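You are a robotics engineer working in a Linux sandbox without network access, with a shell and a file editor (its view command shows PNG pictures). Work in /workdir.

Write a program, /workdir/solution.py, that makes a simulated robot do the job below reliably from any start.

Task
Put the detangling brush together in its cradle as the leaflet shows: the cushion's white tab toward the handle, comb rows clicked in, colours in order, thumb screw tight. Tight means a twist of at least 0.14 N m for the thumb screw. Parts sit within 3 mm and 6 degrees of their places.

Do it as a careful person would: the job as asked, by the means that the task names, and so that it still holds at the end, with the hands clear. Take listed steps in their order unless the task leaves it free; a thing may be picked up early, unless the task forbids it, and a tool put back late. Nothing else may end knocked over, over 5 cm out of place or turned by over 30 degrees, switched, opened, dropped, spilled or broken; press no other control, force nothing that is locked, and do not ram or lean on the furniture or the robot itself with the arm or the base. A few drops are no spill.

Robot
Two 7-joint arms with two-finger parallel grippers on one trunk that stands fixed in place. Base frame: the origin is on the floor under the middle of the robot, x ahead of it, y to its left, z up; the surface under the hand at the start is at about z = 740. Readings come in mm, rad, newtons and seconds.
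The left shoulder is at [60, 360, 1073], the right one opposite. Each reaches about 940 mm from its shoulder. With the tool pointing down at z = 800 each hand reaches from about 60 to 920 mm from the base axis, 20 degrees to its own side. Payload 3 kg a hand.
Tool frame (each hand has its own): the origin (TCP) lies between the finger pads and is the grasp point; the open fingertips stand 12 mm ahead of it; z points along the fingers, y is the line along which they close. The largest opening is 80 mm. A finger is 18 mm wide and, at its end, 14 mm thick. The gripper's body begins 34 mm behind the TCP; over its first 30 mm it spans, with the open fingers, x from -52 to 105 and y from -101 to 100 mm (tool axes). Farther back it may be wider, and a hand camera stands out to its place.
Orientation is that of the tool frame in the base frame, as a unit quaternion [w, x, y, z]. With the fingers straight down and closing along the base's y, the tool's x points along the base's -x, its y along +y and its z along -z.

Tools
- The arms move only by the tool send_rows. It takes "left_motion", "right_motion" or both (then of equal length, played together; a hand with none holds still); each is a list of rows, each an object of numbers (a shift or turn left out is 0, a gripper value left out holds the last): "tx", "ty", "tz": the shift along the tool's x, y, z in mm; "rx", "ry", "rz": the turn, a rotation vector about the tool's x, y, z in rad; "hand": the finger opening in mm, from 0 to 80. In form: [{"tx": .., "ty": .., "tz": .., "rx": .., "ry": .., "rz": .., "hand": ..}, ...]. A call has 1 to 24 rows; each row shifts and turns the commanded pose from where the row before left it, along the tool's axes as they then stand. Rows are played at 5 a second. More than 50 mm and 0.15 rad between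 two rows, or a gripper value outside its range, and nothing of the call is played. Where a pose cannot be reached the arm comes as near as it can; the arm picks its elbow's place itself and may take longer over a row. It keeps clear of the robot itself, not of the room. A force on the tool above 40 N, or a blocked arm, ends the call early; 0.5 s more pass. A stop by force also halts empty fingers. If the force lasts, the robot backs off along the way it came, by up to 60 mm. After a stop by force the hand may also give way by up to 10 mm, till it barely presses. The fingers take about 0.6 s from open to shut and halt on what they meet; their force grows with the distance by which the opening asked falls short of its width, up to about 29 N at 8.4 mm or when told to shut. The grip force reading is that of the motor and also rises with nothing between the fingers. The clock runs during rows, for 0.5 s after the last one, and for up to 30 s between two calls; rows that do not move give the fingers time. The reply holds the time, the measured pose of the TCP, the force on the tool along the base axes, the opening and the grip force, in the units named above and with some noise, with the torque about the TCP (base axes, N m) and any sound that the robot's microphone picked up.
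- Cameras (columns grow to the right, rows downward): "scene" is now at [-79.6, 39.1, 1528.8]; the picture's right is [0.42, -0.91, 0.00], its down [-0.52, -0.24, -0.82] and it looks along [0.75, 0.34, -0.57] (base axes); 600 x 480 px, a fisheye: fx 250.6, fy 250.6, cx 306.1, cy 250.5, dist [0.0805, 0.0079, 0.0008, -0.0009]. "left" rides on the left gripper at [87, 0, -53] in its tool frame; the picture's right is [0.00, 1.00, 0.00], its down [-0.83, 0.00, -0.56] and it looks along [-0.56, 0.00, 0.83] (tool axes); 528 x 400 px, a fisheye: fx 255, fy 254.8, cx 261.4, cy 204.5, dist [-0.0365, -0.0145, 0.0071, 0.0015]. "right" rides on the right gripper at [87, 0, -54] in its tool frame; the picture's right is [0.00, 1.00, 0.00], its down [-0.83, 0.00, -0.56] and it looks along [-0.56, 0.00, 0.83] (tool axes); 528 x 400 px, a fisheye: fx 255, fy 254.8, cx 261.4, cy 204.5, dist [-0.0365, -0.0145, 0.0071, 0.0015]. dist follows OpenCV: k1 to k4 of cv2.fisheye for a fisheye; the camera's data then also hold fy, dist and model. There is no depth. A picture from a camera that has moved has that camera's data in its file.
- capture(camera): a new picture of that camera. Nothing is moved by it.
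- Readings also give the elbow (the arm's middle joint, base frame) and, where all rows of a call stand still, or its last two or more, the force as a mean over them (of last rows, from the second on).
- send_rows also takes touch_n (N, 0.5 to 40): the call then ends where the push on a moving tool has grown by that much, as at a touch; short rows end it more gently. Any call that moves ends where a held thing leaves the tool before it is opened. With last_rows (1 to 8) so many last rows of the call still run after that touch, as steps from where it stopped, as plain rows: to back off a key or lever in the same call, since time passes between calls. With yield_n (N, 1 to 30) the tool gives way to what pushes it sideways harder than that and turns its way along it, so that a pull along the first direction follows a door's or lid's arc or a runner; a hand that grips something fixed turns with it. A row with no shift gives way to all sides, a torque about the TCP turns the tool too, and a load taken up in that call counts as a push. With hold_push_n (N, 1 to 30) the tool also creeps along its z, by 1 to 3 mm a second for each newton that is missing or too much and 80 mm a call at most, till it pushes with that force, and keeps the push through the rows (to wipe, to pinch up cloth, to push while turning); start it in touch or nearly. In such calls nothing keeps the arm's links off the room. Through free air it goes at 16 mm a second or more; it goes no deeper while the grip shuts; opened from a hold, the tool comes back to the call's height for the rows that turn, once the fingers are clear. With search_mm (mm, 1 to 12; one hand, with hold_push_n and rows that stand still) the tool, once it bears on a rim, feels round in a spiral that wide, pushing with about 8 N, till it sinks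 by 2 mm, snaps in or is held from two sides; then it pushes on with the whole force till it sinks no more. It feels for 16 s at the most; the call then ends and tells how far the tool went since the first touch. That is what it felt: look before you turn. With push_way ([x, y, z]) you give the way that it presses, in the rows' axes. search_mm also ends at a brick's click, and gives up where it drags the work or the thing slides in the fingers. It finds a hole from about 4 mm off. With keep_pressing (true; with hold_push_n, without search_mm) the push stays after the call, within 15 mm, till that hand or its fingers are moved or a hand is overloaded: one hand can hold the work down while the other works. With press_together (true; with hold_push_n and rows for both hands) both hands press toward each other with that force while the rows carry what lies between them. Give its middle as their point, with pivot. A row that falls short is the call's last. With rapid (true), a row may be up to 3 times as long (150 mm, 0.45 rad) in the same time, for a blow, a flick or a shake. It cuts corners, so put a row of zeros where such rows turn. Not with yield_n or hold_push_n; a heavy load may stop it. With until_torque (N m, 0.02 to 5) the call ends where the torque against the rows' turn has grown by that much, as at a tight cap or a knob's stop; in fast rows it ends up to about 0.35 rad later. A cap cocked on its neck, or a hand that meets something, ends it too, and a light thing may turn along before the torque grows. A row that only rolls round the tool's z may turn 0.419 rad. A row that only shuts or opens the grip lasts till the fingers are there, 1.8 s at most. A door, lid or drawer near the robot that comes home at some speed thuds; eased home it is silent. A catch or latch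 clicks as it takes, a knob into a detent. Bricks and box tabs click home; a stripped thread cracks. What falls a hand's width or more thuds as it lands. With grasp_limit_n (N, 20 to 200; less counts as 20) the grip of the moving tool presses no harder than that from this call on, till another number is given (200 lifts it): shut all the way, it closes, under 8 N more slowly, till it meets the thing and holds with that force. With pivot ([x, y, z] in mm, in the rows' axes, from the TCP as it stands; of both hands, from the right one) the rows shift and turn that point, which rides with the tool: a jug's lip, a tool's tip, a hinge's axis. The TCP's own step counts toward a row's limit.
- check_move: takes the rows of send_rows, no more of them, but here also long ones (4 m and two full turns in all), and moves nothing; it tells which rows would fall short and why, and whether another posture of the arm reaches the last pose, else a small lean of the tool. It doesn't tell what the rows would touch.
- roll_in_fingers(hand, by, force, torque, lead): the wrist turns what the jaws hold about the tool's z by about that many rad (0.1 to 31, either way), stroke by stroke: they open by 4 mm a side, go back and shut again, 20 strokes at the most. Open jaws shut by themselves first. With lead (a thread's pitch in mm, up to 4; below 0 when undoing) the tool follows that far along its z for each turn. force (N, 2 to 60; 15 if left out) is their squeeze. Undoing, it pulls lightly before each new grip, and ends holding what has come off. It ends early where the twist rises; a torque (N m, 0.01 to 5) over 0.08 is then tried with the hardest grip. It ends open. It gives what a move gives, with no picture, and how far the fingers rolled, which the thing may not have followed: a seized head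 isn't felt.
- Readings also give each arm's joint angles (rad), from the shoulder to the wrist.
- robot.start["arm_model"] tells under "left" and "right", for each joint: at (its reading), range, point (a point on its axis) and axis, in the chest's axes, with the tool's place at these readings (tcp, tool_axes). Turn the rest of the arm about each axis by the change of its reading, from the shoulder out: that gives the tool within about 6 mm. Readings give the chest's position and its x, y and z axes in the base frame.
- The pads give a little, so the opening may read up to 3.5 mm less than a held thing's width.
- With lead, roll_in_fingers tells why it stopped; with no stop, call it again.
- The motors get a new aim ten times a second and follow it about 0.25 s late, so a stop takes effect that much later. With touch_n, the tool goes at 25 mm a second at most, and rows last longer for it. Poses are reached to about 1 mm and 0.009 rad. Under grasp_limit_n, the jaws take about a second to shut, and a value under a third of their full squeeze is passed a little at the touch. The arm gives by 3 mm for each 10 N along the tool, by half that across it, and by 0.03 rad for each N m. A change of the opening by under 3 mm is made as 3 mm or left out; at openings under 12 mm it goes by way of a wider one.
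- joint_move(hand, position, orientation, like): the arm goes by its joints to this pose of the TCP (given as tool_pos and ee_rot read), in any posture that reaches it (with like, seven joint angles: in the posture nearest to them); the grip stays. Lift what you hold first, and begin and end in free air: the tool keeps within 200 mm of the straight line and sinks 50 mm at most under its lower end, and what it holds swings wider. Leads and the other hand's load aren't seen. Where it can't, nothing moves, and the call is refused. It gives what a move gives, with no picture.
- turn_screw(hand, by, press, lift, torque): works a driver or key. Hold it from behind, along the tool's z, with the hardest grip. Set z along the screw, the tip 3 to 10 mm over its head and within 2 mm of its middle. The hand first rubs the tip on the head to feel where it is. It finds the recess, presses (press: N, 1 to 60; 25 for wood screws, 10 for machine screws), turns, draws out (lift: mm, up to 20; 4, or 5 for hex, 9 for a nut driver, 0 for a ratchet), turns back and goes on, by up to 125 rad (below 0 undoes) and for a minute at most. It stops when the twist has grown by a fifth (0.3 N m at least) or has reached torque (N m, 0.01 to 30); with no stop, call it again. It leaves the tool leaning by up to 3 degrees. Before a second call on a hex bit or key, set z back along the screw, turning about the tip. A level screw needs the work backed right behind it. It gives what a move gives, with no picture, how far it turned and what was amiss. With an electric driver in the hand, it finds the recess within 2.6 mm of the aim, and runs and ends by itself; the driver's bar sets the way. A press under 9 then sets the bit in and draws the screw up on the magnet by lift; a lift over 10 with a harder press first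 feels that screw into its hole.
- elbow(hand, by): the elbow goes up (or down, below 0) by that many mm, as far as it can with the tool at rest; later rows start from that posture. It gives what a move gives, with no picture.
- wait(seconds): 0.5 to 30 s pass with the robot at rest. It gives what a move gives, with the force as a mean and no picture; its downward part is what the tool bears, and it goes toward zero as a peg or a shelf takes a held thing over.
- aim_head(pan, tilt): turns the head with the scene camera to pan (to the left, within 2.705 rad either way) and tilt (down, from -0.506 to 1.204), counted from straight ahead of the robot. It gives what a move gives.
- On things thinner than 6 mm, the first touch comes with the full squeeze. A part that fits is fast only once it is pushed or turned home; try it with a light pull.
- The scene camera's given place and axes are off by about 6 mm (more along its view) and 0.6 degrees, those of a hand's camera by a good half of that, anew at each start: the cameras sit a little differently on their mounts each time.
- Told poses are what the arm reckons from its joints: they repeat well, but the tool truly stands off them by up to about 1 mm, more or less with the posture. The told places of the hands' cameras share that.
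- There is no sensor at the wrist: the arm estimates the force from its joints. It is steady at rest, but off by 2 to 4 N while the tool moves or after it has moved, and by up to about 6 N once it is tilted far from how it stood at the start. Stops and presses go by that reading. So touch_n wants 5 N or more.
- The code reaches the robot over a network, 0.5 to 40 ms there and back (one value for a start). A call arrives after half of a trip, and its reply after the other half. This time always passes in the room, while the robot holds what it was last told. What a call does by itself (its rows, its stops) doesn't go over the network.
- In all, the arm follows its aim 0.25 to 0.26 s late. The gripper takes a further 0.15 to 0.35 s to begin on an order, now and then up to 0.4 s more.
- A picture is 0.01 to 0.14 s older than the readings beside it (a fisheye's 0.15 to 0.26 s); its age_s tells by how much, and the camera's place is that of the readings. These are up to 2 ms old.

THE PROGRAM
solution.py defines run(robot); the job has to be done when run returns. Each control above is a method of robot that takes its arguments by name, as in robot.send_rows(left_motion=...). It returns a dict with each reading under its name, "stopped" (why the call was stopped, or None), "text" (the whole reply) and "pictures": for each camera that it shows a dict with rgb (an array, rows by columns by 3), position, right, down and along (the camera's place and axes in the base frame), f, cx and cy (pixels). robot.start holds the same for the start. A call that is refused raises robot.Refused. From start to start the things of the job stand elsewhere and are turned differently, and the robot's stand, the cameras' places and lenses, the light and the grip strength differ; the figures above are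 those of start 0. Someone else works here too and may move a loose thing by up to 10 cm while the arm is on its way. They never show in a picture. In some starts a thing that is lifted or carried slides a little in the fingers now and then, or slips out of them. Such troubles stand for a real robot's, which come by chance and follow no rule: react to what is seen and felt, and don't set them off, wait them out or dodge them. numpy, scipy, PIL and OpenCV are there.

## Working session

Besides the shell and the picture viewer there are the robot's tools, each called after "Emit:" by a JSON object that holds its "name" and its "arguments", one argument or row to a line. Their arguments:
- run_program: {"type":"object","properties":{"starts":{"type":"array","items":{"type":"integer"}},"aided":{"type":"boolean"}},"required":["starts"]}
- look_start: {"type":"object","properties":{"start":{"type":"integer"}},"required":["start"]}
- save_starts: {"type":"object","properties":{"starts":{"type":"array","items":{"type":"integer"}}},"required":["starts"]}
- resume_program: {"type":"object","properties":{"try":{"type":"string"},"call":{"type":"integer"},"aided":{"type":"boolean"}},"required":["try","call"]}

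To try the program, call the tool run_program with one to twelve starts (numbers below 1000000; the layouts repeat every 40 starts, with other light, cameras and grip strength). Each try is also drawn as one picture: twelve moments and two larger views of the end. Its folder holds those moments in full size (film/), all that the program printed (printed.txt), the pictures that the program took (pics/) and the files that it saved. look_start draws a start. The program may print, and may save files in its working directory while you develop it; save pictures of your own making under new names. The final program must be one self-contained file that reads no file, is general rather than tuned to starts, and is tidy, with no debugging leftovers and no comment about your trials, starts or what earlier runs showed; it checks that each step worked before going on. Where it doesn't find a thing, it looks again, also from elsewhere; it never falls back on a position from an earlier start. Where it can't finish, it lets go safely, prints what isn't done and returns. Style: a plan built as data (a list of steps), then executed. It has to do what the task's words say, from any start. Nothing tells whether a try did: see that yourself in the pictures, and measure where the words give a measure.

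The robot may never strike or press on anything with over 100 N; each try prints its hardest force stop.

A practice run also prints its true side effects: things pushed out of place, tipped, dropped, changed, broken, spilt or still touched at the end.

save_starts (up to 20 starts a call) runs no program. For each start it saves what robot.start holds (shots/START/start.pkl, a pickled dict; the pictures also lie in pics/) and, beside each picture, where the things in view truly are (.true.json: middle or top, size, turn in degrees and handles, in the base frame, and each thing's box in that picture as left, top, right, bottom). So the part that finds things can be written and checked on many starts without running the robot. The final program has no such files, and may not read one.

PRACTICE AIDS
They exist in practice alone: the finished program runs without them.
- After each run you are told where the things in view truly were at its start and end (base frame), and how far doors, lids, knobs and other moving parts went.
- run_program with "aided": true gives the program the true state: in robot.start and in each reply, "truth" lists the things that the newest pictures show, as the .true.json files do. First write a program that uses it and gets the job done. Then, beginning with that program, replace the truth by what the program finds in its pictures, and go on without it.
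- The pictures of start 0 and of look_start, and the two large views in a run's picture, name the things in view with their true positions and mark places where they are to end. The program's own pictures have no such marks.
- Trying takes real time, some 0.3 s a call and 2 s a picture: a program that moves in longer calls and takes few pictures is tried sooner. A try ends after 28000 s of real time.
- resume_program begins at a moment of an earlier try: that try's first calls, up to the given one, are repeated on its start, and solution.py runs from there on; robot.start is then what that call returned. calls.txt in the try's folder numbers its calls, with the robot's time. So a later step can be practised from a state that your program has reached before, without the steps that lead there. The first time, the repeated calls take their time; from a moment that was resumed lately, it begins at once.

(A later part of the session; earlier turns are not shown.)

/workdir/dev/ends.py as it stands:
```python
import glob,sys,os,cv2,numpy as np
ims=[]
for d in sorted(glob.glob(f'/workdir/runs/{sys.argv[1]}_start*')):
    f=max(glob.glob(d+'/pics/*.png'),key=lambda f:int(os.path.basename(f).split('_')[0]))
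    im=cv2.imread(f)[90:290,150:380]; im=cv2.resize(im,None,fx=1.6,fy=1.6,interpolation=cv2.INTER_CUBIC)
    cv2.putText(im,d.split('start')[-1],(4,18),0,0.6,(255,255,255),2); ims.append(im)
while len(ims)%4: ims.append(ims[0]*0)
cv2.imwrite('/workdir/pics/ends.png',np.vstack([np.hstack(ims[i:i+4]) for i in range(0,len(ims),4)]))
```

Emit:
{"name": "run_program", "arguments": {
  "starts": [170,171,172,173,174,175,176,177,178,179,180,181]
}}

```text
start 170: the program ran to its end; ended at 1349 s after 666 calls; force stops 0; side effects: none; picture: runs/041_start170/film.png
truly, at the start (base frame, mm): brush cushion middle [787.0, -78.0, 746.0], turned -104.0 degrees; brush frame middle [665.0, 30.0, 744.0], turned 1.0 degrees; red comb row middle [630.0, 40.0, 747.0], turned -97.0 degrees; orange comb row middle [484.0, -172.0, 744.0], turned -37.0 degrees; yellow comb row middle [773.0, 65.0, 744.0], turned -158.0 degrees; green comb row middle [465.0, -100.0, 744.0], turned -40.0 degrees; blue comb row middle [648.0, 91.0, 744.0], turned -44.0 degrees; thumb screw middle [603.0, -363.0, 751.0], turned 173.0 degrees; brush back middle [591.0, -188.0, 755.0], turned -90.0 degrees; hair towel middle [702.0, 239.0, 761.0], its own corners [[778.0, 315.0, 743.0], [710.0, 258.0, 743.0], [563.0, 293.0, 778.0], [666.0, 117.0, 746.0]], 28% lying open; crank middle [723.0, -463.0, 759.0], turned -5.0 degrees; thumb nut middle [626.0, -472.0, 747.0], turned -90.0 degrees; leaflet middle [933.0, -132.0, 873.0], turned -90.0 degrees; thumb nut middle [566.0, -472.0, 747.0], turned -90.0 degrees; mini blender base middle [739.0, 447.0, 782.0], turned -90.0 degrees; mill stand middle [631.0, -602.0, 810.0], turned -90.0 degrees
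truly, at the end (base frame, mm): brush cushion middle [591.0, -135.0, 763.0], turned -90.0 degrees; brush frame middle [590.0, -145.0, 766.0], turned -90.0 degrees; red comb row middle [591.0, -100.0, 777.0], turned -90.0 degrees; orange comb row middle [591.0, -116.0, 777.0], turned -90.0 degrees; yellow comb row middle [591.0, -132.0, 777.0], turned -90.0 degrees; green comb row middle [591.0, -148.0, 777.0], turned -91.0 degrees; blue comb row middle [591.0, -164.0, 777.0], turned -91.0 degrees; thumb screw middle [591.0, -196.0, 769.0], turned -132.0 degrees; thumb nut middle [566.0, -472.0, 747.0], turned -90.0 degrees; thumb nut middle [626.0, -472.0, 747.0], turned -90.0 degrees; mill stand middle [631.0, -602.0, 810.0], turned -90.0 degrees
The brush is together and its screw is tight.

start 171: the program ran to its end; ended at 1296 s after 648 calls; force stops 0; side effects: none; picture: runs/041_start171/film.png
truly, at the start (base frame, mm): brush cushion middle [454.0, 4.0, 746.0], turned 123.0 degrees; brush frame middle [723.0, 54.0, 744.0], turned 2.0 degrees; red comb row middle [560.0, -330.0, 744.0], turned 115.0 degrees; orange comb row middle [722.0, 113.0, 744.0], turned 85.0 degrees; yellow comb row middle [591.0, 55.0, 744.0], turned 158.0 degrees; green comb row middle [784.0, -184.0, 744.0], turned 46.0 degrees; blue comb row middle [796.0, 61.0, 747.0], turned 12.0 degrees; thumb screw middle [755.0, -88.0, 754.0], turned -24.0 degrees; thumb nut middle [566.0, -422.0, 747.0], turned -90.0 degrees; thumb nut middle [626.0, -422.0, 747.0], turned -90.0 degrees; brush back middle [591.0, -138.0, 755.0], turned -90.0 degrees; crank middle [723.0, -413.0, 759.0], turned -5.0 degrees; hair towel middle [702.0, 289.0, 761.0], its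 own corners [[778.0, 365.0, 743.0], [710.0, 308.0, 743.0], [563.0, 343.0, 778.0], [666.0, 167.0, 746.0]], 28% lying open; mill stand middle [631.0, -552.0, 810.0], turned -90.0 degrees; bridge bar middle [746.0, -552.0, 745.0], turned -87.0 degrees; leaflet middle [933.0, -82.0, 873.0], turned -90.0 degrees
truly, at the end (base frame, mm): brush cushion middle [592.0, -84.0, 763.0], turned -91.0 degrees; brush frame middle [592.0, -94.0, 766.0], turned -91.0 degrees; red comb row middle [592.0, -50.0, 777.0], turned -90.0 degrees; orange comb row middle [592.0, -66.0, 777.0], turned -90.0 degrees; yellow comb row middle [592.0, -82.0, 777.0], turned -91.0 degrees; green comb row middle [591.0, -98.0, 777.0], turned -91.0 degrees; blue comb row middle [591.0, -114.0, 777.0], turned -91.0 degrees; thumb screw middle [591.0, -145.0, 769.0], turned 67.0 degrees; thumb nut middle [566.0, -422.0, 747.0], turned -90.0 degrees; thumb nut middle [626.0, -422.0, 747.0], turned -90.0 degrees; mill stand middle [631.0, -552.0, 810.0], turned -90.0 degrees
The brush is together and its screw is tight.

start 172: the program ran to its end; ended at 1289 s after 656 calls; force stops 0; side effects: none; picture: runs/041_start172/film.png
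truly, at the start (base frame, mm): brush cushion middle [649.0, 142.0, 746.0], turned -55.0 degrees; brush frame middle [829.0, -105.0, 744.0], turned 85.0 degrees; red comb row middle [586.0, -264.0, 744.0], turned 26.0 degrees; orange comb row middle [716.0, -102.0, 744.0], turned -1.0 degrees; yellow comb row middle [727.0, -249.0, 744.0], turned -98.0 degrees; green comb row middle [829.0, -222.0, 744.0], turned 163.0 degrees; blue comb row middle [515.0, 120.0, 744.0], turned -149.0 degrees; thumb screw middle [778.0, 162.0, 751.0], turned 131.0 degrees; thumb nut middle [616.0, -372.0, 747.0], turned -90.0 degrees; thumb nut middle [676.0, -372.0, 747.0], turned -90.0 degrees; mill stand middle [681.0, -502.0, 810.0], turned -90.0 degrees; crank middle [773.0, -363.0, 759.0], turned -5.0 degrees; hair towel middle [751.0, 339.0, 761.0], its own corners [[828.0, 415.0, 743.0], [760.0, 358.0, 743.0], [613.0, 393.0, 778.0], [716.0, 217.0, 746.0]], 28% lying open; brush back middle [641.0, -88.0, 755.0], turned -90.0 degrees; bridge bar middle [796.0, -502.0, 745.0], turned -87.0 degrees; coarse sieve middle [616.0, -652.0, 753.0], turned -90.0 degrees
truly, at the end (base frame, mm): brush cushion middle [642.0, -33.0, 763.0], turned -90.0 degrees; brush frame middle [643.0, -43.0, 766.0], turned -90.0 degrees; red comb row middle [642.0, 1.0, 777.0], turned -90.0 degrees; orange comb row middle [642.0, -15.0, 777.0], turned -89.0 degrees; yellow comb row middle [642.0, -31.0, 777.0], turned -90.0 degrees; green comb row middle [642.0, -47.0, 777.0], turned -89.0 degrees; blue comb row middle [642.0, -63.0, 777.0], turned -90.0 degrees; thumb screw middle [642.0, -95.0, 769.0], turned -126.0 degrees; thumb nut middle [616.0, -372.0, 747.0], turned -90.0 degrees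; mill stand middle [681.0, -502.0, 810.0], turned -90.0 degrees
click the green comb row in: the right arm was stopped: stopped in row 8 (right hand): the held thing left the tool; the commanded pose is now the measured one
The brush is together and its screw is tight.

start 173: the program ran to its end; ended at 1276 s after 652 calls; force stops 0; side effects: none; picture: runs/041_start173/film.png
truly, at the start (base frame, mm): brush cushion middle [399.0, -27.0, 746.0], turned -116.0 degrees; brush frame middle [663.0, 59.0, 744.0], turned -161.0 degrees; red comb row middle [777.0, 97.0, 744.0], turned -106.0 degrees; orange comb row middle [698.0, 27.0, 748.0], turned -100.0 degrees; yellow comb row middle [667.0, -210.0, 744.0], turned -173.0 degrees; green comb row middle [784.0, -196.0, 744.0], turned -91.0 degrees; blue comb row middle [614.0, -297.0, 744.0], turned 28.0 degrees; thumb screw middle [779.0, -111.0, 751.0], turned -177.0 degrees; hair towel middle [702.0, 289.0, 761.0], its own corners [[778.0, 365.0, 743.0], [710.0, 308.0, 743.0], [563.0, 343.0, 778.0], [666.0, 167.0, 746.0]], 28% lying open; brush back middle [591.0, -138.0, 755.0], turned -90.0 degrees; thumb nut middle [566.0, -422.0, 747.0], turned -90.0 degrees; thumb nut middle [626.0, -422.0, 747.0], turned -90.0 degrees; leaflet middle [933.0, -82.0, 873.0], turned -90.0 degrees; crank middle [723.0, -413.0, 759.0], turned -5.0 degrees
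truly, at the end (base frame, mm): brush cushion middle [592.0, -85.0, 763.0], turned -91.0 degrees; brush frame middle [592.0, -95.0, 766.0], turned -91.0 degrees; red comb row middle [592.0, -51.0, 777.0], turned -91.0 degrees; orange comb row middle [592.0, -67.0, 777.0], turned -92.0 degrees; yellow comb row middle [592.0, -83.0, 777.0], turned -91.0 degrees; green comb row middle [591.0, -99.0, 777.0], turned -91.0 degrees; blue comb row middle [591.0, -115.0, 777.0], turned -91.0 degrees; thumb screw middle [591.0, -146.0, 769.0], turned -107.0 degrees; thumb nut middle [566.0, -422.0, 747.0], turned -90.0 degrees; thumb nut middle [626.0, -422.0, 747.0], turned -90.0 degrees; mill stand middle [631.0, -552.0, 810.0], turned -90.0 degrees
The brush is together and its screw is tight.

start 174: the program ran to its end; ended at 1262 s after 635 calls; force stops 0; side effects: none; picture: runs/041_start174/film.png
truly, at the start (base frame, mm): brush cushion middle [546.0, 123.0, 746.0], turned -61.0 degrees; brush frame middle [688.0, 148.0, 744.0], turned 21.0 degrees; red comb row middle [845.0, -259.0, 744.0], turned -78.0 degrees; orange comb row middle [607.0, -133.0, 744.0], turned -100.0 degrees; yellow comb row middle [802.0, 130.0, 744.0], turned 3.0 degrees; green comb row middle [732.0, -263.0, 744.0], turned -2.0 degrees; blue comb row middle [862.0, 113.0, 744.0], turned 35.0 degrees; thumb screw middle [750.0, 24.0, 751.0], turned -177.0 degrees; brush back middle [691.0, -38.0, 755.0], turned -90.0 degrees; thumb nut middle [666.0, -322.0, 747.0], turned -90.0 degrees; thumb nut middle [726.0, -322.0, 747.0], turned -90.0 degrees; crank middle [823.0, -313.0, 759.0], turned -5.0 degrees; hair towel middle [801.0, 389.0, 761.0], its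 own corners [[878.0, 465.0, 743.0], [810.0, 408.0, 743.0], [663.0, 443.0, 778.0], [766.0, 267.0, 746.0]], 28% lying open; mill stand middle [731.0, -452.0, 810.0], turned -90.0 degrees
truly, at the end (base frame, mm): brush cushion middle [692.0, 17.0, 763.0], turned -90.0 degrees; brush frame middle [693.0, 7.0, 766.0], turned -90.0 degrees; red comb row middle [692.0, 51.0, 777.0], turned -90.0 degrees; orange comb row middle [692.0, 35.0, 777.0], turned -90.0 degrees; yellow comb row middle [692.0, 19.0, 777.0], turned -90.0 degrees; green comb row middle [692.0, 3.0, 777.0], turned -90.0 degrees; blue comb row middle [692.0, -13.0, 777.0], turned -89.0 degrees; thumb screw middle [692.0, -45.0, 769.0], turned 74.0 degrees
The brush is together and its screw is tight.

start 175: the program ran to its end; ended at 1267 s after 654 calls; force stops 0; side effects: none; picture: runs/041_start175/film.png
truly, at the start (base frame, mm): brush cushion middle [564.0, 100.0, 746.0], turned -1.0 degrees; brush frame middle [683.0, 130.0, 744.0], turned -101.0 degrees; red comb row middle [477.0, 61.0, 744.0], turned 116.0 degrees; orange comb row middle [628.0, -255.0, 744.0], turned -1.0 degrees; yellow comb row middle [762.0, -1.0, 744.0], turned -73.0 degrees; green comb row middle [502.0, -34.0, 744.0], turned -88.0 degrees; blue comb row middle [755.0, 126.0, 744.0], turned -107.0 degrees; thumb screw middle [767.0, -114.0, 751.0], turned -97.0 degrees; hair towel middle [702.0, 339.0, 761.0], its own corners [[778.0, 415.0, 743.0], [710.0, 358.0, 743.0], [563.0, 393.0, 778.0], [666.0, 216.0, 746.0]], 28% lying open; brush back middle [591.0, -88.0, 755.0], turned -90.0 degrees; thumb nut middle [566.0, -372.0, 747.0], turned -90.0 degrees; thumb nut middle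 [626.0, -372.0, 747.0], turned -90.0 degrees; mini blender base middle [739.0, 547.0, 782.0], turned -90.0 degrees; crank middle [723.0, -364.0, 759.0], turned -5.0 degrees
truly, at the end (base frame, mm): brush cushion middle [592.0, -34.0, 763.0], turned -90.0 degrees; brush frame middle [591.0, -44.0, 766.0], turned -90.0 degrees; red comb row middle [591.0, 0.0, 777.0], turned -90.0 degrees; orange comb row middle [591.0, -16.0, 777.0], turned -90.0 degrees; yellow comb row middle [592.0, -32.0, 777.0], turned -91.0 degrees; green comb row middle [592.0, -48.0, 777.0], turned -90.0 degrees; blue comb row middle [592.0, -64.0, 777.0], turned -91.0 degrees; thumb screw middle [591.0, -96.0, 769.0], turned -84.0 degrees; thumb nut middle [566.0, -372.0, 747.0], turned -90.0 degrees; mill stand middle [631.0, -502.0, 810.0], turned -90.0 degrees; thumb nut middle [626.0, -372.0, 747.0], turned -90.0 degrees; coarse sieve middle [566.0, -652.0, 753.0], turned -90.0 degrees
put the cushion in, tab toward the handle: the right arm was stopped: stopped in row 3 (right hand): the held thing left the tool; the commanded pose is now the measured one
The brush is together and its screw is tight.

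start 176: the program ran to its end; ended at 1472 s after 767 calls; force stops 0; side effects: none; picture: runs/041_start176/film.png
truly, at the start (base frame, mm): brush cushion middle [474.0, 54.0, 746.0], turned -86.0 degrees; brush frame middle [749.0, 111.0, 744.0], turned 104.0 degrees; red comb row middle [654.0, -212.0, 744.0], turned 6.0 degrees; orange comb row middle [652.0, 97.0, 744.0], turned -16.0 degrees; yellow comb row middle [767.0, -226.0, 744.0], turned 107.0 degrees; green comb row middle [671.0, 23.0, 745.0], turned 165.0 degrees; blue comb row middle [786.0, -11.0, 744.0], turned 115.0 degrees; thumb screw middle [721.0, -23.0, 755.0], turned -97.0 degrees; hair towel middle [702.0, 339.0, 761.0], its own corners [[778.0, 415.0, 743.0], [710.0, 358.0, 743.0], [563.0, 393.0, 778.0], [666.0, 216.0, 746.0]], 28% lying open; thumb nut middle [566.0, -372.0, 747.0], turned -90.0 degrees; thumb nut middle [626.0, -372.0, 747.0], turned -90.0 degrees; crank middle [723.0, -364.0, 759.0], turned -5.0 degrees; brush back middle [591.0, -88.0, 755.0], turned -90.0 degrees; mill stand middle [631.0, -502.0, 810.0], turned -90.0 degrees; leaflet middle [933.0, -32.0, 873.0], turned -90.0 degrees; bridge bar middle [746.0, -502.0, 745.0], turned -87.0 degrees
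truly, at the end (base frame, mm): brush cushion middle [592.0, -34.0, 763.0], turned -91.0 degrees; brush frame middle [592.0, -44.0, 766.0], turned -90.0 degrees; red comb row middle [592.0, 0.0, 777.0], turned -90.0 degrees; orange comb row middle [592.0, -16.0, 777.0], turned -91.0 degrees; yellow comb row middle [592.0, -32.0, 777.0], turned -92.0 degrees; green comb row middle [592.0, -48.0, 777.0], turned -91.0 degrees; blue comb row middle [591.0, -64.0, 777.0], turned -90.0 degrees; thumb screw middle [591.0, -96.0, 769.0], turned 179.0 degrees; thumb nut middle [566.0, -372.0, 747.0], turned -90.0 degrees; mill stand middle [631.0, -502.0, 810.0], turned -90.0 degrees; thumb nut middle [626.0, -372.0, 747.0], turned -90.0 degrees; coarse sieve middle [566.0, -652.0, 753.0], turned -90.0 degrees
click the red comb row in: the right arm was stopped: stopped in row 7 (right hand): the held thing left the tool; the commanded pose is now the measured one
click the red comb row in: the right arm was stopped: stopped in row 8 (right hand): the held thing left the tool; the commanded pose is now the measured one
click the red comb row in: the right arm was stopped: stopped in row 3 (right hand): the held thing left the tool; the commanded pose is now the measured one
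click the orange comb row in: the right arm was stopped: stopped in row 4 (right hand): the held thing left the tool; the commanded pose is now the measured one
click the yellow comb row in: the right arm was stopped: stopped in row 20 (right hand): the held thing left the tool; the commanded pose is now the measured one
click the blue comb row in: the right arm was stopped: stopped in row 6 (right hand): the held thing left the tool; the commanded pose is now the measured one
lay the frame on: the left arm was stopped: stopped in row 21 (left hand): the held thing left the tool; the commanded pose is now the measured one
The brush is together and its screw is tight.

start 177: the program ran to its end; ended at 1315 s after 641 calls; force stops 0; side effects: none; picture: runs/041_start177/film.png
truly, at the start (base frame, mm): brush cushion middle [488.0, 165.0, 746.0], turned -104.0 degrees; brush frame middle [771.0, 212.0, 744.0], turned -107.0 degrees; red comb row middle [759.0, -151.0, 744.0], turned 167.0 degrees; orange comb row middle [800.0, 3.0, 744.0], turned 30.0 degrees; yellow comb row middle [649.0, -140.0, 744.0], turned 61.0 degrees; green comb row middle [690.0, 203.0, 744.0], turned 6.0 degrees; blue comb row middle [630.0, 198.0, 744.0], turned 1.0 degrees; thumb screw middle [683.0, -72.0, 751.0], turned 72.0 degrees; hair towel middle [701.0, 439.0, 761.0], its own corners [[778.0, 515.0, 743.0], [710.0, 458.0, 743.0], [563.0, 493.0, 778.0], [666.0, 317.0, 746.0]], 28% lying open; thumb nut middle [566.0, -272.0, 747.0], turned -90.0 degrees; thumb nut middle [626.0, -272.0, 747.0], turned -90.0 degrees; brush back middle [591.0, 12.0, 755.0], turned -90.0 degrees; crank middle [723.0, -263.0, 759.0], turned -5.0 degrees; mill stand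 middle [631.0, -402.0, 810.0], turned -90.0 degrees; leaflet middle [933.0, 68.0, 873.0], turned -90.0 degrees; mini blender base middle [739.0, 647.0, 782.0], turned -90.0 degrees
truly, at the end (base frame, mm): brush cushion middle [592.0, 67.0, 763.0], turned -90.0 degrees; brush frame middle [592.0, 57.0, 766.0], turned -90.0 degrees; red comb row middle [592.0, 101.0, 777.0], turned -90.0 degrees; orange comb row middle [592.0, 85.0, 777.0], turned -90.0 degrees; yellow comb row middle [592.0, 69.0, 777.0], turned -91.0 degrees; green comb row middle [592.0, 53.0, 777.0], turned -90.0 degrees; blue comb row middle [592.0, 37.0, 777.0], turned -91.0 degrees; thumb screw middle [591.0, 5.0, 769.0], turned -107.0 degrees; coarse sieve middle [566.0, -552.0, 753.0], turned -90.0 degrees; mill stand middle [631.0, -402.0, 810.0], turned -90.0 degrees; thumb nut middle [566.0, -272.0, 747.0], turned -90.0 degrees; fine sieve middle [656.0, -552.0, 753.0], turned -90.0 degrees; thumb nut middle [626.0, -272.0, 747.0], turned -90.0 degrees
The brush is together and its screw is tight.

start 178: the program ran to its end; ended at 1372 s after 707 calls; force stops 0; side effects: none; picture: runs/041_start178/film.png
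truly, at the start (base frame, mm): brush cushion middle [482.0, 201.0, 746.0], turned 155.0 degrees; brush frame middle [683.0, 158.0, 744.0], turned 120.0 degrees; red comb row middle [709.0, -224.0, 744.0], turned 60.0 degrees; orange comb row middle [581.0, 194.0, 744.0], turned 127.0 degrees; yellow comb row middle [788.0, 189.0, 744.0], turned -139.0 degrees; green comb row middle [426.0, 27.0, 744.0], turned -132.0 degrees; blue comb row middle [787.0, -5.0, 744.0], turned -61.0 degrees; thumb screw middle [712.0, -127.0, 751.0], turned -158.0 degrees; hair towel middle [701.0, 389.0, 761.0], its own corners [[778.0, 465.0, 743.0], [710.0, 408.0, 743.0], [563.0, 443.0, 778.0], [666.0, 267.0, 746.0]], 28% lying open; thumb nut middle [626.0, -322.0, 747.0], turned -90.0 degrees; crank middle [723.0, -313.0, 759.0], turned -5.0 degrees; thumb nut middle [566.0, -322.0, 747.0], turned -90.0 degrees; brush back middle [591.0, -38.0, 755.0], turned -90.0 degrees; mill stand middle [631.0, -452.0, 810.0], turned -90.0 degrees; bridge bar middle [746.0, -452.0, 745.0], turned -87.0 degrees; mini blender base middle [739.0, 597.0, 782.0], turned -90.0 degrees
truly, at the end (base frame, mm): brush cushion middle [591.0, 16.0, 763.0], turned -90.0 degrees; brush frame middle [591.0, 5.0, 766.0], turned -91.0 degrees; red comb row middle [591.0, 50.0, 777.0], turned -91.0 degrees; orange comb row middle [591.0, 34.0, 777.0], turned -90.0 degrees; yellow comb row middle [591.0, 18.0, 777.0], turned -91.0 degrees; green comb row middle [591.0, 2.0, 777.0], turned -91.0 degrees; blue comb row middle [591.0, -14.0, 777.0], turned -91.0 degrees; thumb screw middle [591.0, -46.0, 769.0], turned 179.0 degrees; thumb nut middle [566.0, -322.0, 747.0], turned -90.0 degrees; coarse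 sieve middle [566.0, -602.0, 753.0], turned -90.0 degrees; mill stand middle [631.0, -452.0, 810.0], turned -90.0 degrees; thumb nut middle [626.0, -322.0, 747.0], turned -90.0 degrees
click the red comb row in: the right arm was stopped: stopped in row 8 (right hand): the held thing left the tool; the commanded pose is now the measured one
The brush is together and its screw is tight.

start 179: the program ran to its end; ended at 1272 s after 634 calls; force stops 0; side effects: none; picture: runs/041_start179/film.png
truly, at the start (base frame, mm): brush cushion middle [512.0, 121.0, 746.0], turned 163.0 degrees; brush frame middle [767.0, 140.0, 744.0], turned 23.0 degrees; red comb row middle [705.0, -224.0, 744.0], turned -90.0 degrees; orange comb row middle [837.0, 135.0, 744.0], turned -148.0 degrees; yellow comb row middle [803.0, -87.0, 745.0], turned -52.0 degrees; green comb row middle [589.0, 203.0, 744.0], turned -44.0 degrees; blue comb row middle [735.0, 205.0, 744.0], turned 157.0 degrees; thumb screw middle [769.0, -11.0, 756.0], turned -141.0 degrees; thumb nut middle [616.0, -322.0, 747.0], turned -90.0 degrees; thumb nut middle [676.0, -322.0, 747.0], turned -90.0 degrees; mill stand middle [681.0, -452.0, 810.0], turned -90.0 degrees; crank middle [773.0, -313.0, 759.0], turned -5.0 degrees; brush back middle [641.0, -38.0, 755.0], turned -90.0 degrees; hair towel middle [751.0, 389.0, 761.0], its own corners [[828.0, 465.0, 743.0], [760.0, 408.0, 743.0], [613.0, 443.0, 778.0], [716.0, 267.0, 746.0]], 28% lying open; bridge bar middle [796.0, -452.0, 745.0], turned -87.0 degrees; coarse sieve middle [616.0, -602.0, 753.0], turned -90.0 degrees
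truly, at the end (base frame, mm): brush cushion middle [642.0, 16.0, 763.0], turned -90.0 degrees; brush frame middle [642.0, 7.0, 766.0], turned -90.0 degrees; red comb row middle [642.0, 51.0, 777.0], turned -90.0 degrees; orange comb row middle [642.0, 35.0, 777.0], turned -90.0 degrees; yellow comb row middle [642.0, 19.0, 777.0], turned -91.0 degrees; green comb row middle [642.0, 3.0, 777.0], turned -91.0 degrees; blue comb row middle [642.0, -13.0, 777.0], turned -89.0 degrees; thumb screw middle [642.0, -45.0, 769.0], turned -160.0 degrees; thumb nut middle [616.0, -322.0, 747.0], turned -90.0 degrees; coarse sieve middle [616.0, -602.0, 753.0], turned -90.0 degrees; mill stand middle [681.0, -452.0, 810.0], turned -90.0 degrees
The brush is together and its screw is tight.

start 180: the program ran to its end; ended at 1268 s after 641 calls; force stops 0; side effects: none; picture: runs/041_start180/film.png
truly, at the start (base frame, mm): brush cushion middle [566.0, 90.0, 746.0], turned -103.0 degrees; brush frame middle [711.0, 98.0, 744.0], turned 160.0 degrees; red comb row middle [739.0, -231.0, 744.0], turned -116.0 degrees; orange comb row middle [657.0, -298.0, 744.0], turned -39.0 degrees; yellow comb row middle [795.0, -201.0, 744.0], turned 137.0 degrees; green comb row middle [779.0, 1.0, 744.0], turned 67.0 degrees; blue comb row middle [479.0, -36.0, 744.0], turned 146.0 degrees; thumb screw middle [704.0, -359.0, 751.0], turned -42.0 degrees; thumb nut middle [566.0, -422.0, 747.0], turned -90.0 degrees; thumb nut middle [626.0, -422.0, 747.0], turned -90.0 degrees; crank middle [723.0, -413.0, 759.0], turned -5.0 degrees; mill stand middle [631.0, -552.0, 810.0], turned -90.0 degrees; brush back middle [591.0, -138.0, 755.0], turned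 -90.0 degrees; bridge bar middle [746.0, -552.0, 745.0], turned -87.0 degrees; coarse sieve middle [566.0, -702.0, 753.0], turned -90.0 degrees
truly, at the end (base frame, mm): brush cushion middle [590.0, -85.0, 763.0], turned -90.0 degrees; brush frame middle [590.0, -96.0, 766.0], turned -90.0 degrees; red comb row middle [590.0, -51.0, 777.0], turned -90.0 degrees; orange comb row middle [590.0, -67.0, 777.0], turned -90.0 degrees; yellow comb row middle [590.0, -83.0, 777.0], turned -90.0 degrees; green comb row middle [590.0, -99.0, 777.0], turned -90.0 degrees; blue comb row middle [590.0, -115.0, 777.0], turned -90.0 degrees; thumb screw middle [591.0, -146.0, 769.0], turned -133.0 degrees; thumb nut middle [566.0, -422.0, 747.0], turned -90.0 degrees; thumb nut middle [626.0, -422.0, 747.0], turned -90.0 degrees; mill stand middle [631.0, -552.0, 810.0], turned -90.0 degrees
The brush is together and its screw is tight.

start 181: the program ran to its end; ended at 1333 s after 661 calls; force stops 0; side effects: none; picture: runs/041_start181/film.png
truly, at the start (base frame, mm): brush cushion middle [500.0, 107.0, 746.0], turned -18.0 degrees; brush frame middle [761.0, 124.0, 744.0], turned 100.0 degrees; red comb row middle [767.0, -43.0, 744.0], turned 7.0 degrees; orange comb row middle [775.0, -135.0, 744.0], turned 30.0 degrees; yellow comb row middle [671.0, -261.0, 744.0], turned 38.0 degrees; green comb row middle [741.0, -244.0, 744.0], turned -99.0 degrees; blue comb row middle [668.0, 84.0, 744.0], turned -120.0 degrees; thumb screw middle [654.0, -30.0, 751.0], turned 68.0 degrees; hair towel middle [701.0, 339.0, 761.0], its own corners [[778.0, 415.0, 743.0], [710.0, 358.0, 743.0], [563.0, 393.0, 778.0], [666.0, 217.0, 746.0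]], 28% lying open; thumb nut middle [626.0, -372.0, 747.0], turned -90.0 degrees; thumb nut middle [566.0, -372.0, 747.0], turned -90.0 degrees; crank middle [723.0, -363.0, 759.0], turned -5.0 degrees; mill stand middle [631.0, -502.0, 810.0], turned -90.0 degrees; brush back middle [591.0, -88.0, 755.0], turned -90.0 degrees; bridge bar middle [746.0, -502.0, 745.0], turned -87.0 degrees; mini blender base middle [739.0, 547.0, 782.0], turned -90.0 degrees
truly, at the end (base frame, mm): brush cushion middle [592.0, -34.0, 763.0], turned -90.0 degrees; brush frame middle [592.0, -44.0, 766.0], turned -90.0 degrees; red comb row middle [592.0, 0.0, 777.0], turned -89.0 degrees; orange comb row middle [592.0, -16.0, 777.0], turned -89.0 degrees; yellow comb row middle [592.0, -32.0, 777.0], turned -91.0 degrees; green comb row middle [592.0, -48.0, 777.0], turned -90.0 degrees; blue comb row middle [591.0, -64.0, 777.0], turned -91.0 degrees; thumb screw middle [591.0, -96.0, 769.0], turned -176.0 degrees; thumb nut middle [566.0, -372.0, 747.0], turned -90.0 degrees; mill stand middle [631.0, -502.0, 810.0], turned -90.0 degrees; thumb nut middle [626.0, -372.0, 747.0], turned -90.0 degrees; coarse sieve middle [566.0, -652.0, 753.0], turned -90.0 degrees
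put the cushion in, tab toward the handle: the cushion has slid in the fingers
The brush is together and its screw is tight.
```

```bash
cd /workdir; ./py dev/ends.py 041; for d in runs/041_*; do echo == $d; cut -c1-220 $d/printed.txt; done; ls runs/041_start170; cmp solution.py dev/final_c.py && echo same
```

```text
== runs/041_start170
The brush is together and its screw is tight.
== runs/041_start171
The brush is together and its screw is tight.
== runs/041_start172
click the green comb row in: the right arm was stopped: stopped in row 8 (right hand): the held thing left the tool; the commanded pose is now the measured one
The brush is together and its screw is tight.
== runs/041_start173
The brush is together and its screw is tight.
== runs/041_start174
The brush is together and its screw is tight.
== runs/041_start175
put the cushion in, tab toward the handle: the right arm was stopped: stopped in row 3 (right hand): the held thing left the tool; the commanded pose is now the measured one
The brush is together and its screw is tight.
== runs/041_start176
click the red comb row in: the right arm was stopped: stopped in row 7 (right hand): the held thing left the tool; the commanded pose is now the measured one
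click the red comb row in: the right arm was stopped: stopped in row 8 (right hand): the held thing left the tool; the commanded pose is now the measured one
click the red comb row in: the right arm was stopped: stopped in row 3 (right hand): the held thing left the tool; the commanded pose is now the measured one
click the orange comb row in: the right arm was stopped: stopped in row 4 (right hand): the held thing left the tool; the commanded pose is now the measured one
click the yellow comb row in: the right arm was stopped: stopped in row 20 (right hand): the held thing left the tool; the commanded pose is now the measured one
click the blue comb row in: the right arm was stopped: stopped in row 6 (right hand): the held thing left the tool; the commanded pose is now the measured one
lay the frame on: the left arm was stopped: stopped in row 21 (left hand): the held thing left the tool; the commanded pose is now the measured one
The brush is together and its screw is tight.
== runs/041_start177
The brush is together and its screw is tight.
== runs/041_start178
click the red comb row in: the right arm was stopped: stopped in row 8 (right hand): the held thing left the tool; the commanded pose is now the measured one
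The brush is together and its screw is tight.
== runs/041_start179
The brush is together and its screw is tight.
== runs/041_start180
The brush is together and its screw is tight.
== runs/041_start181
put the cushion in, tab toward the handle: the cushion has slid in the fingers
The brush is together and its screw is tight.
calls.txt
film
film.png
pics
printed.txt
solution.py
same
```

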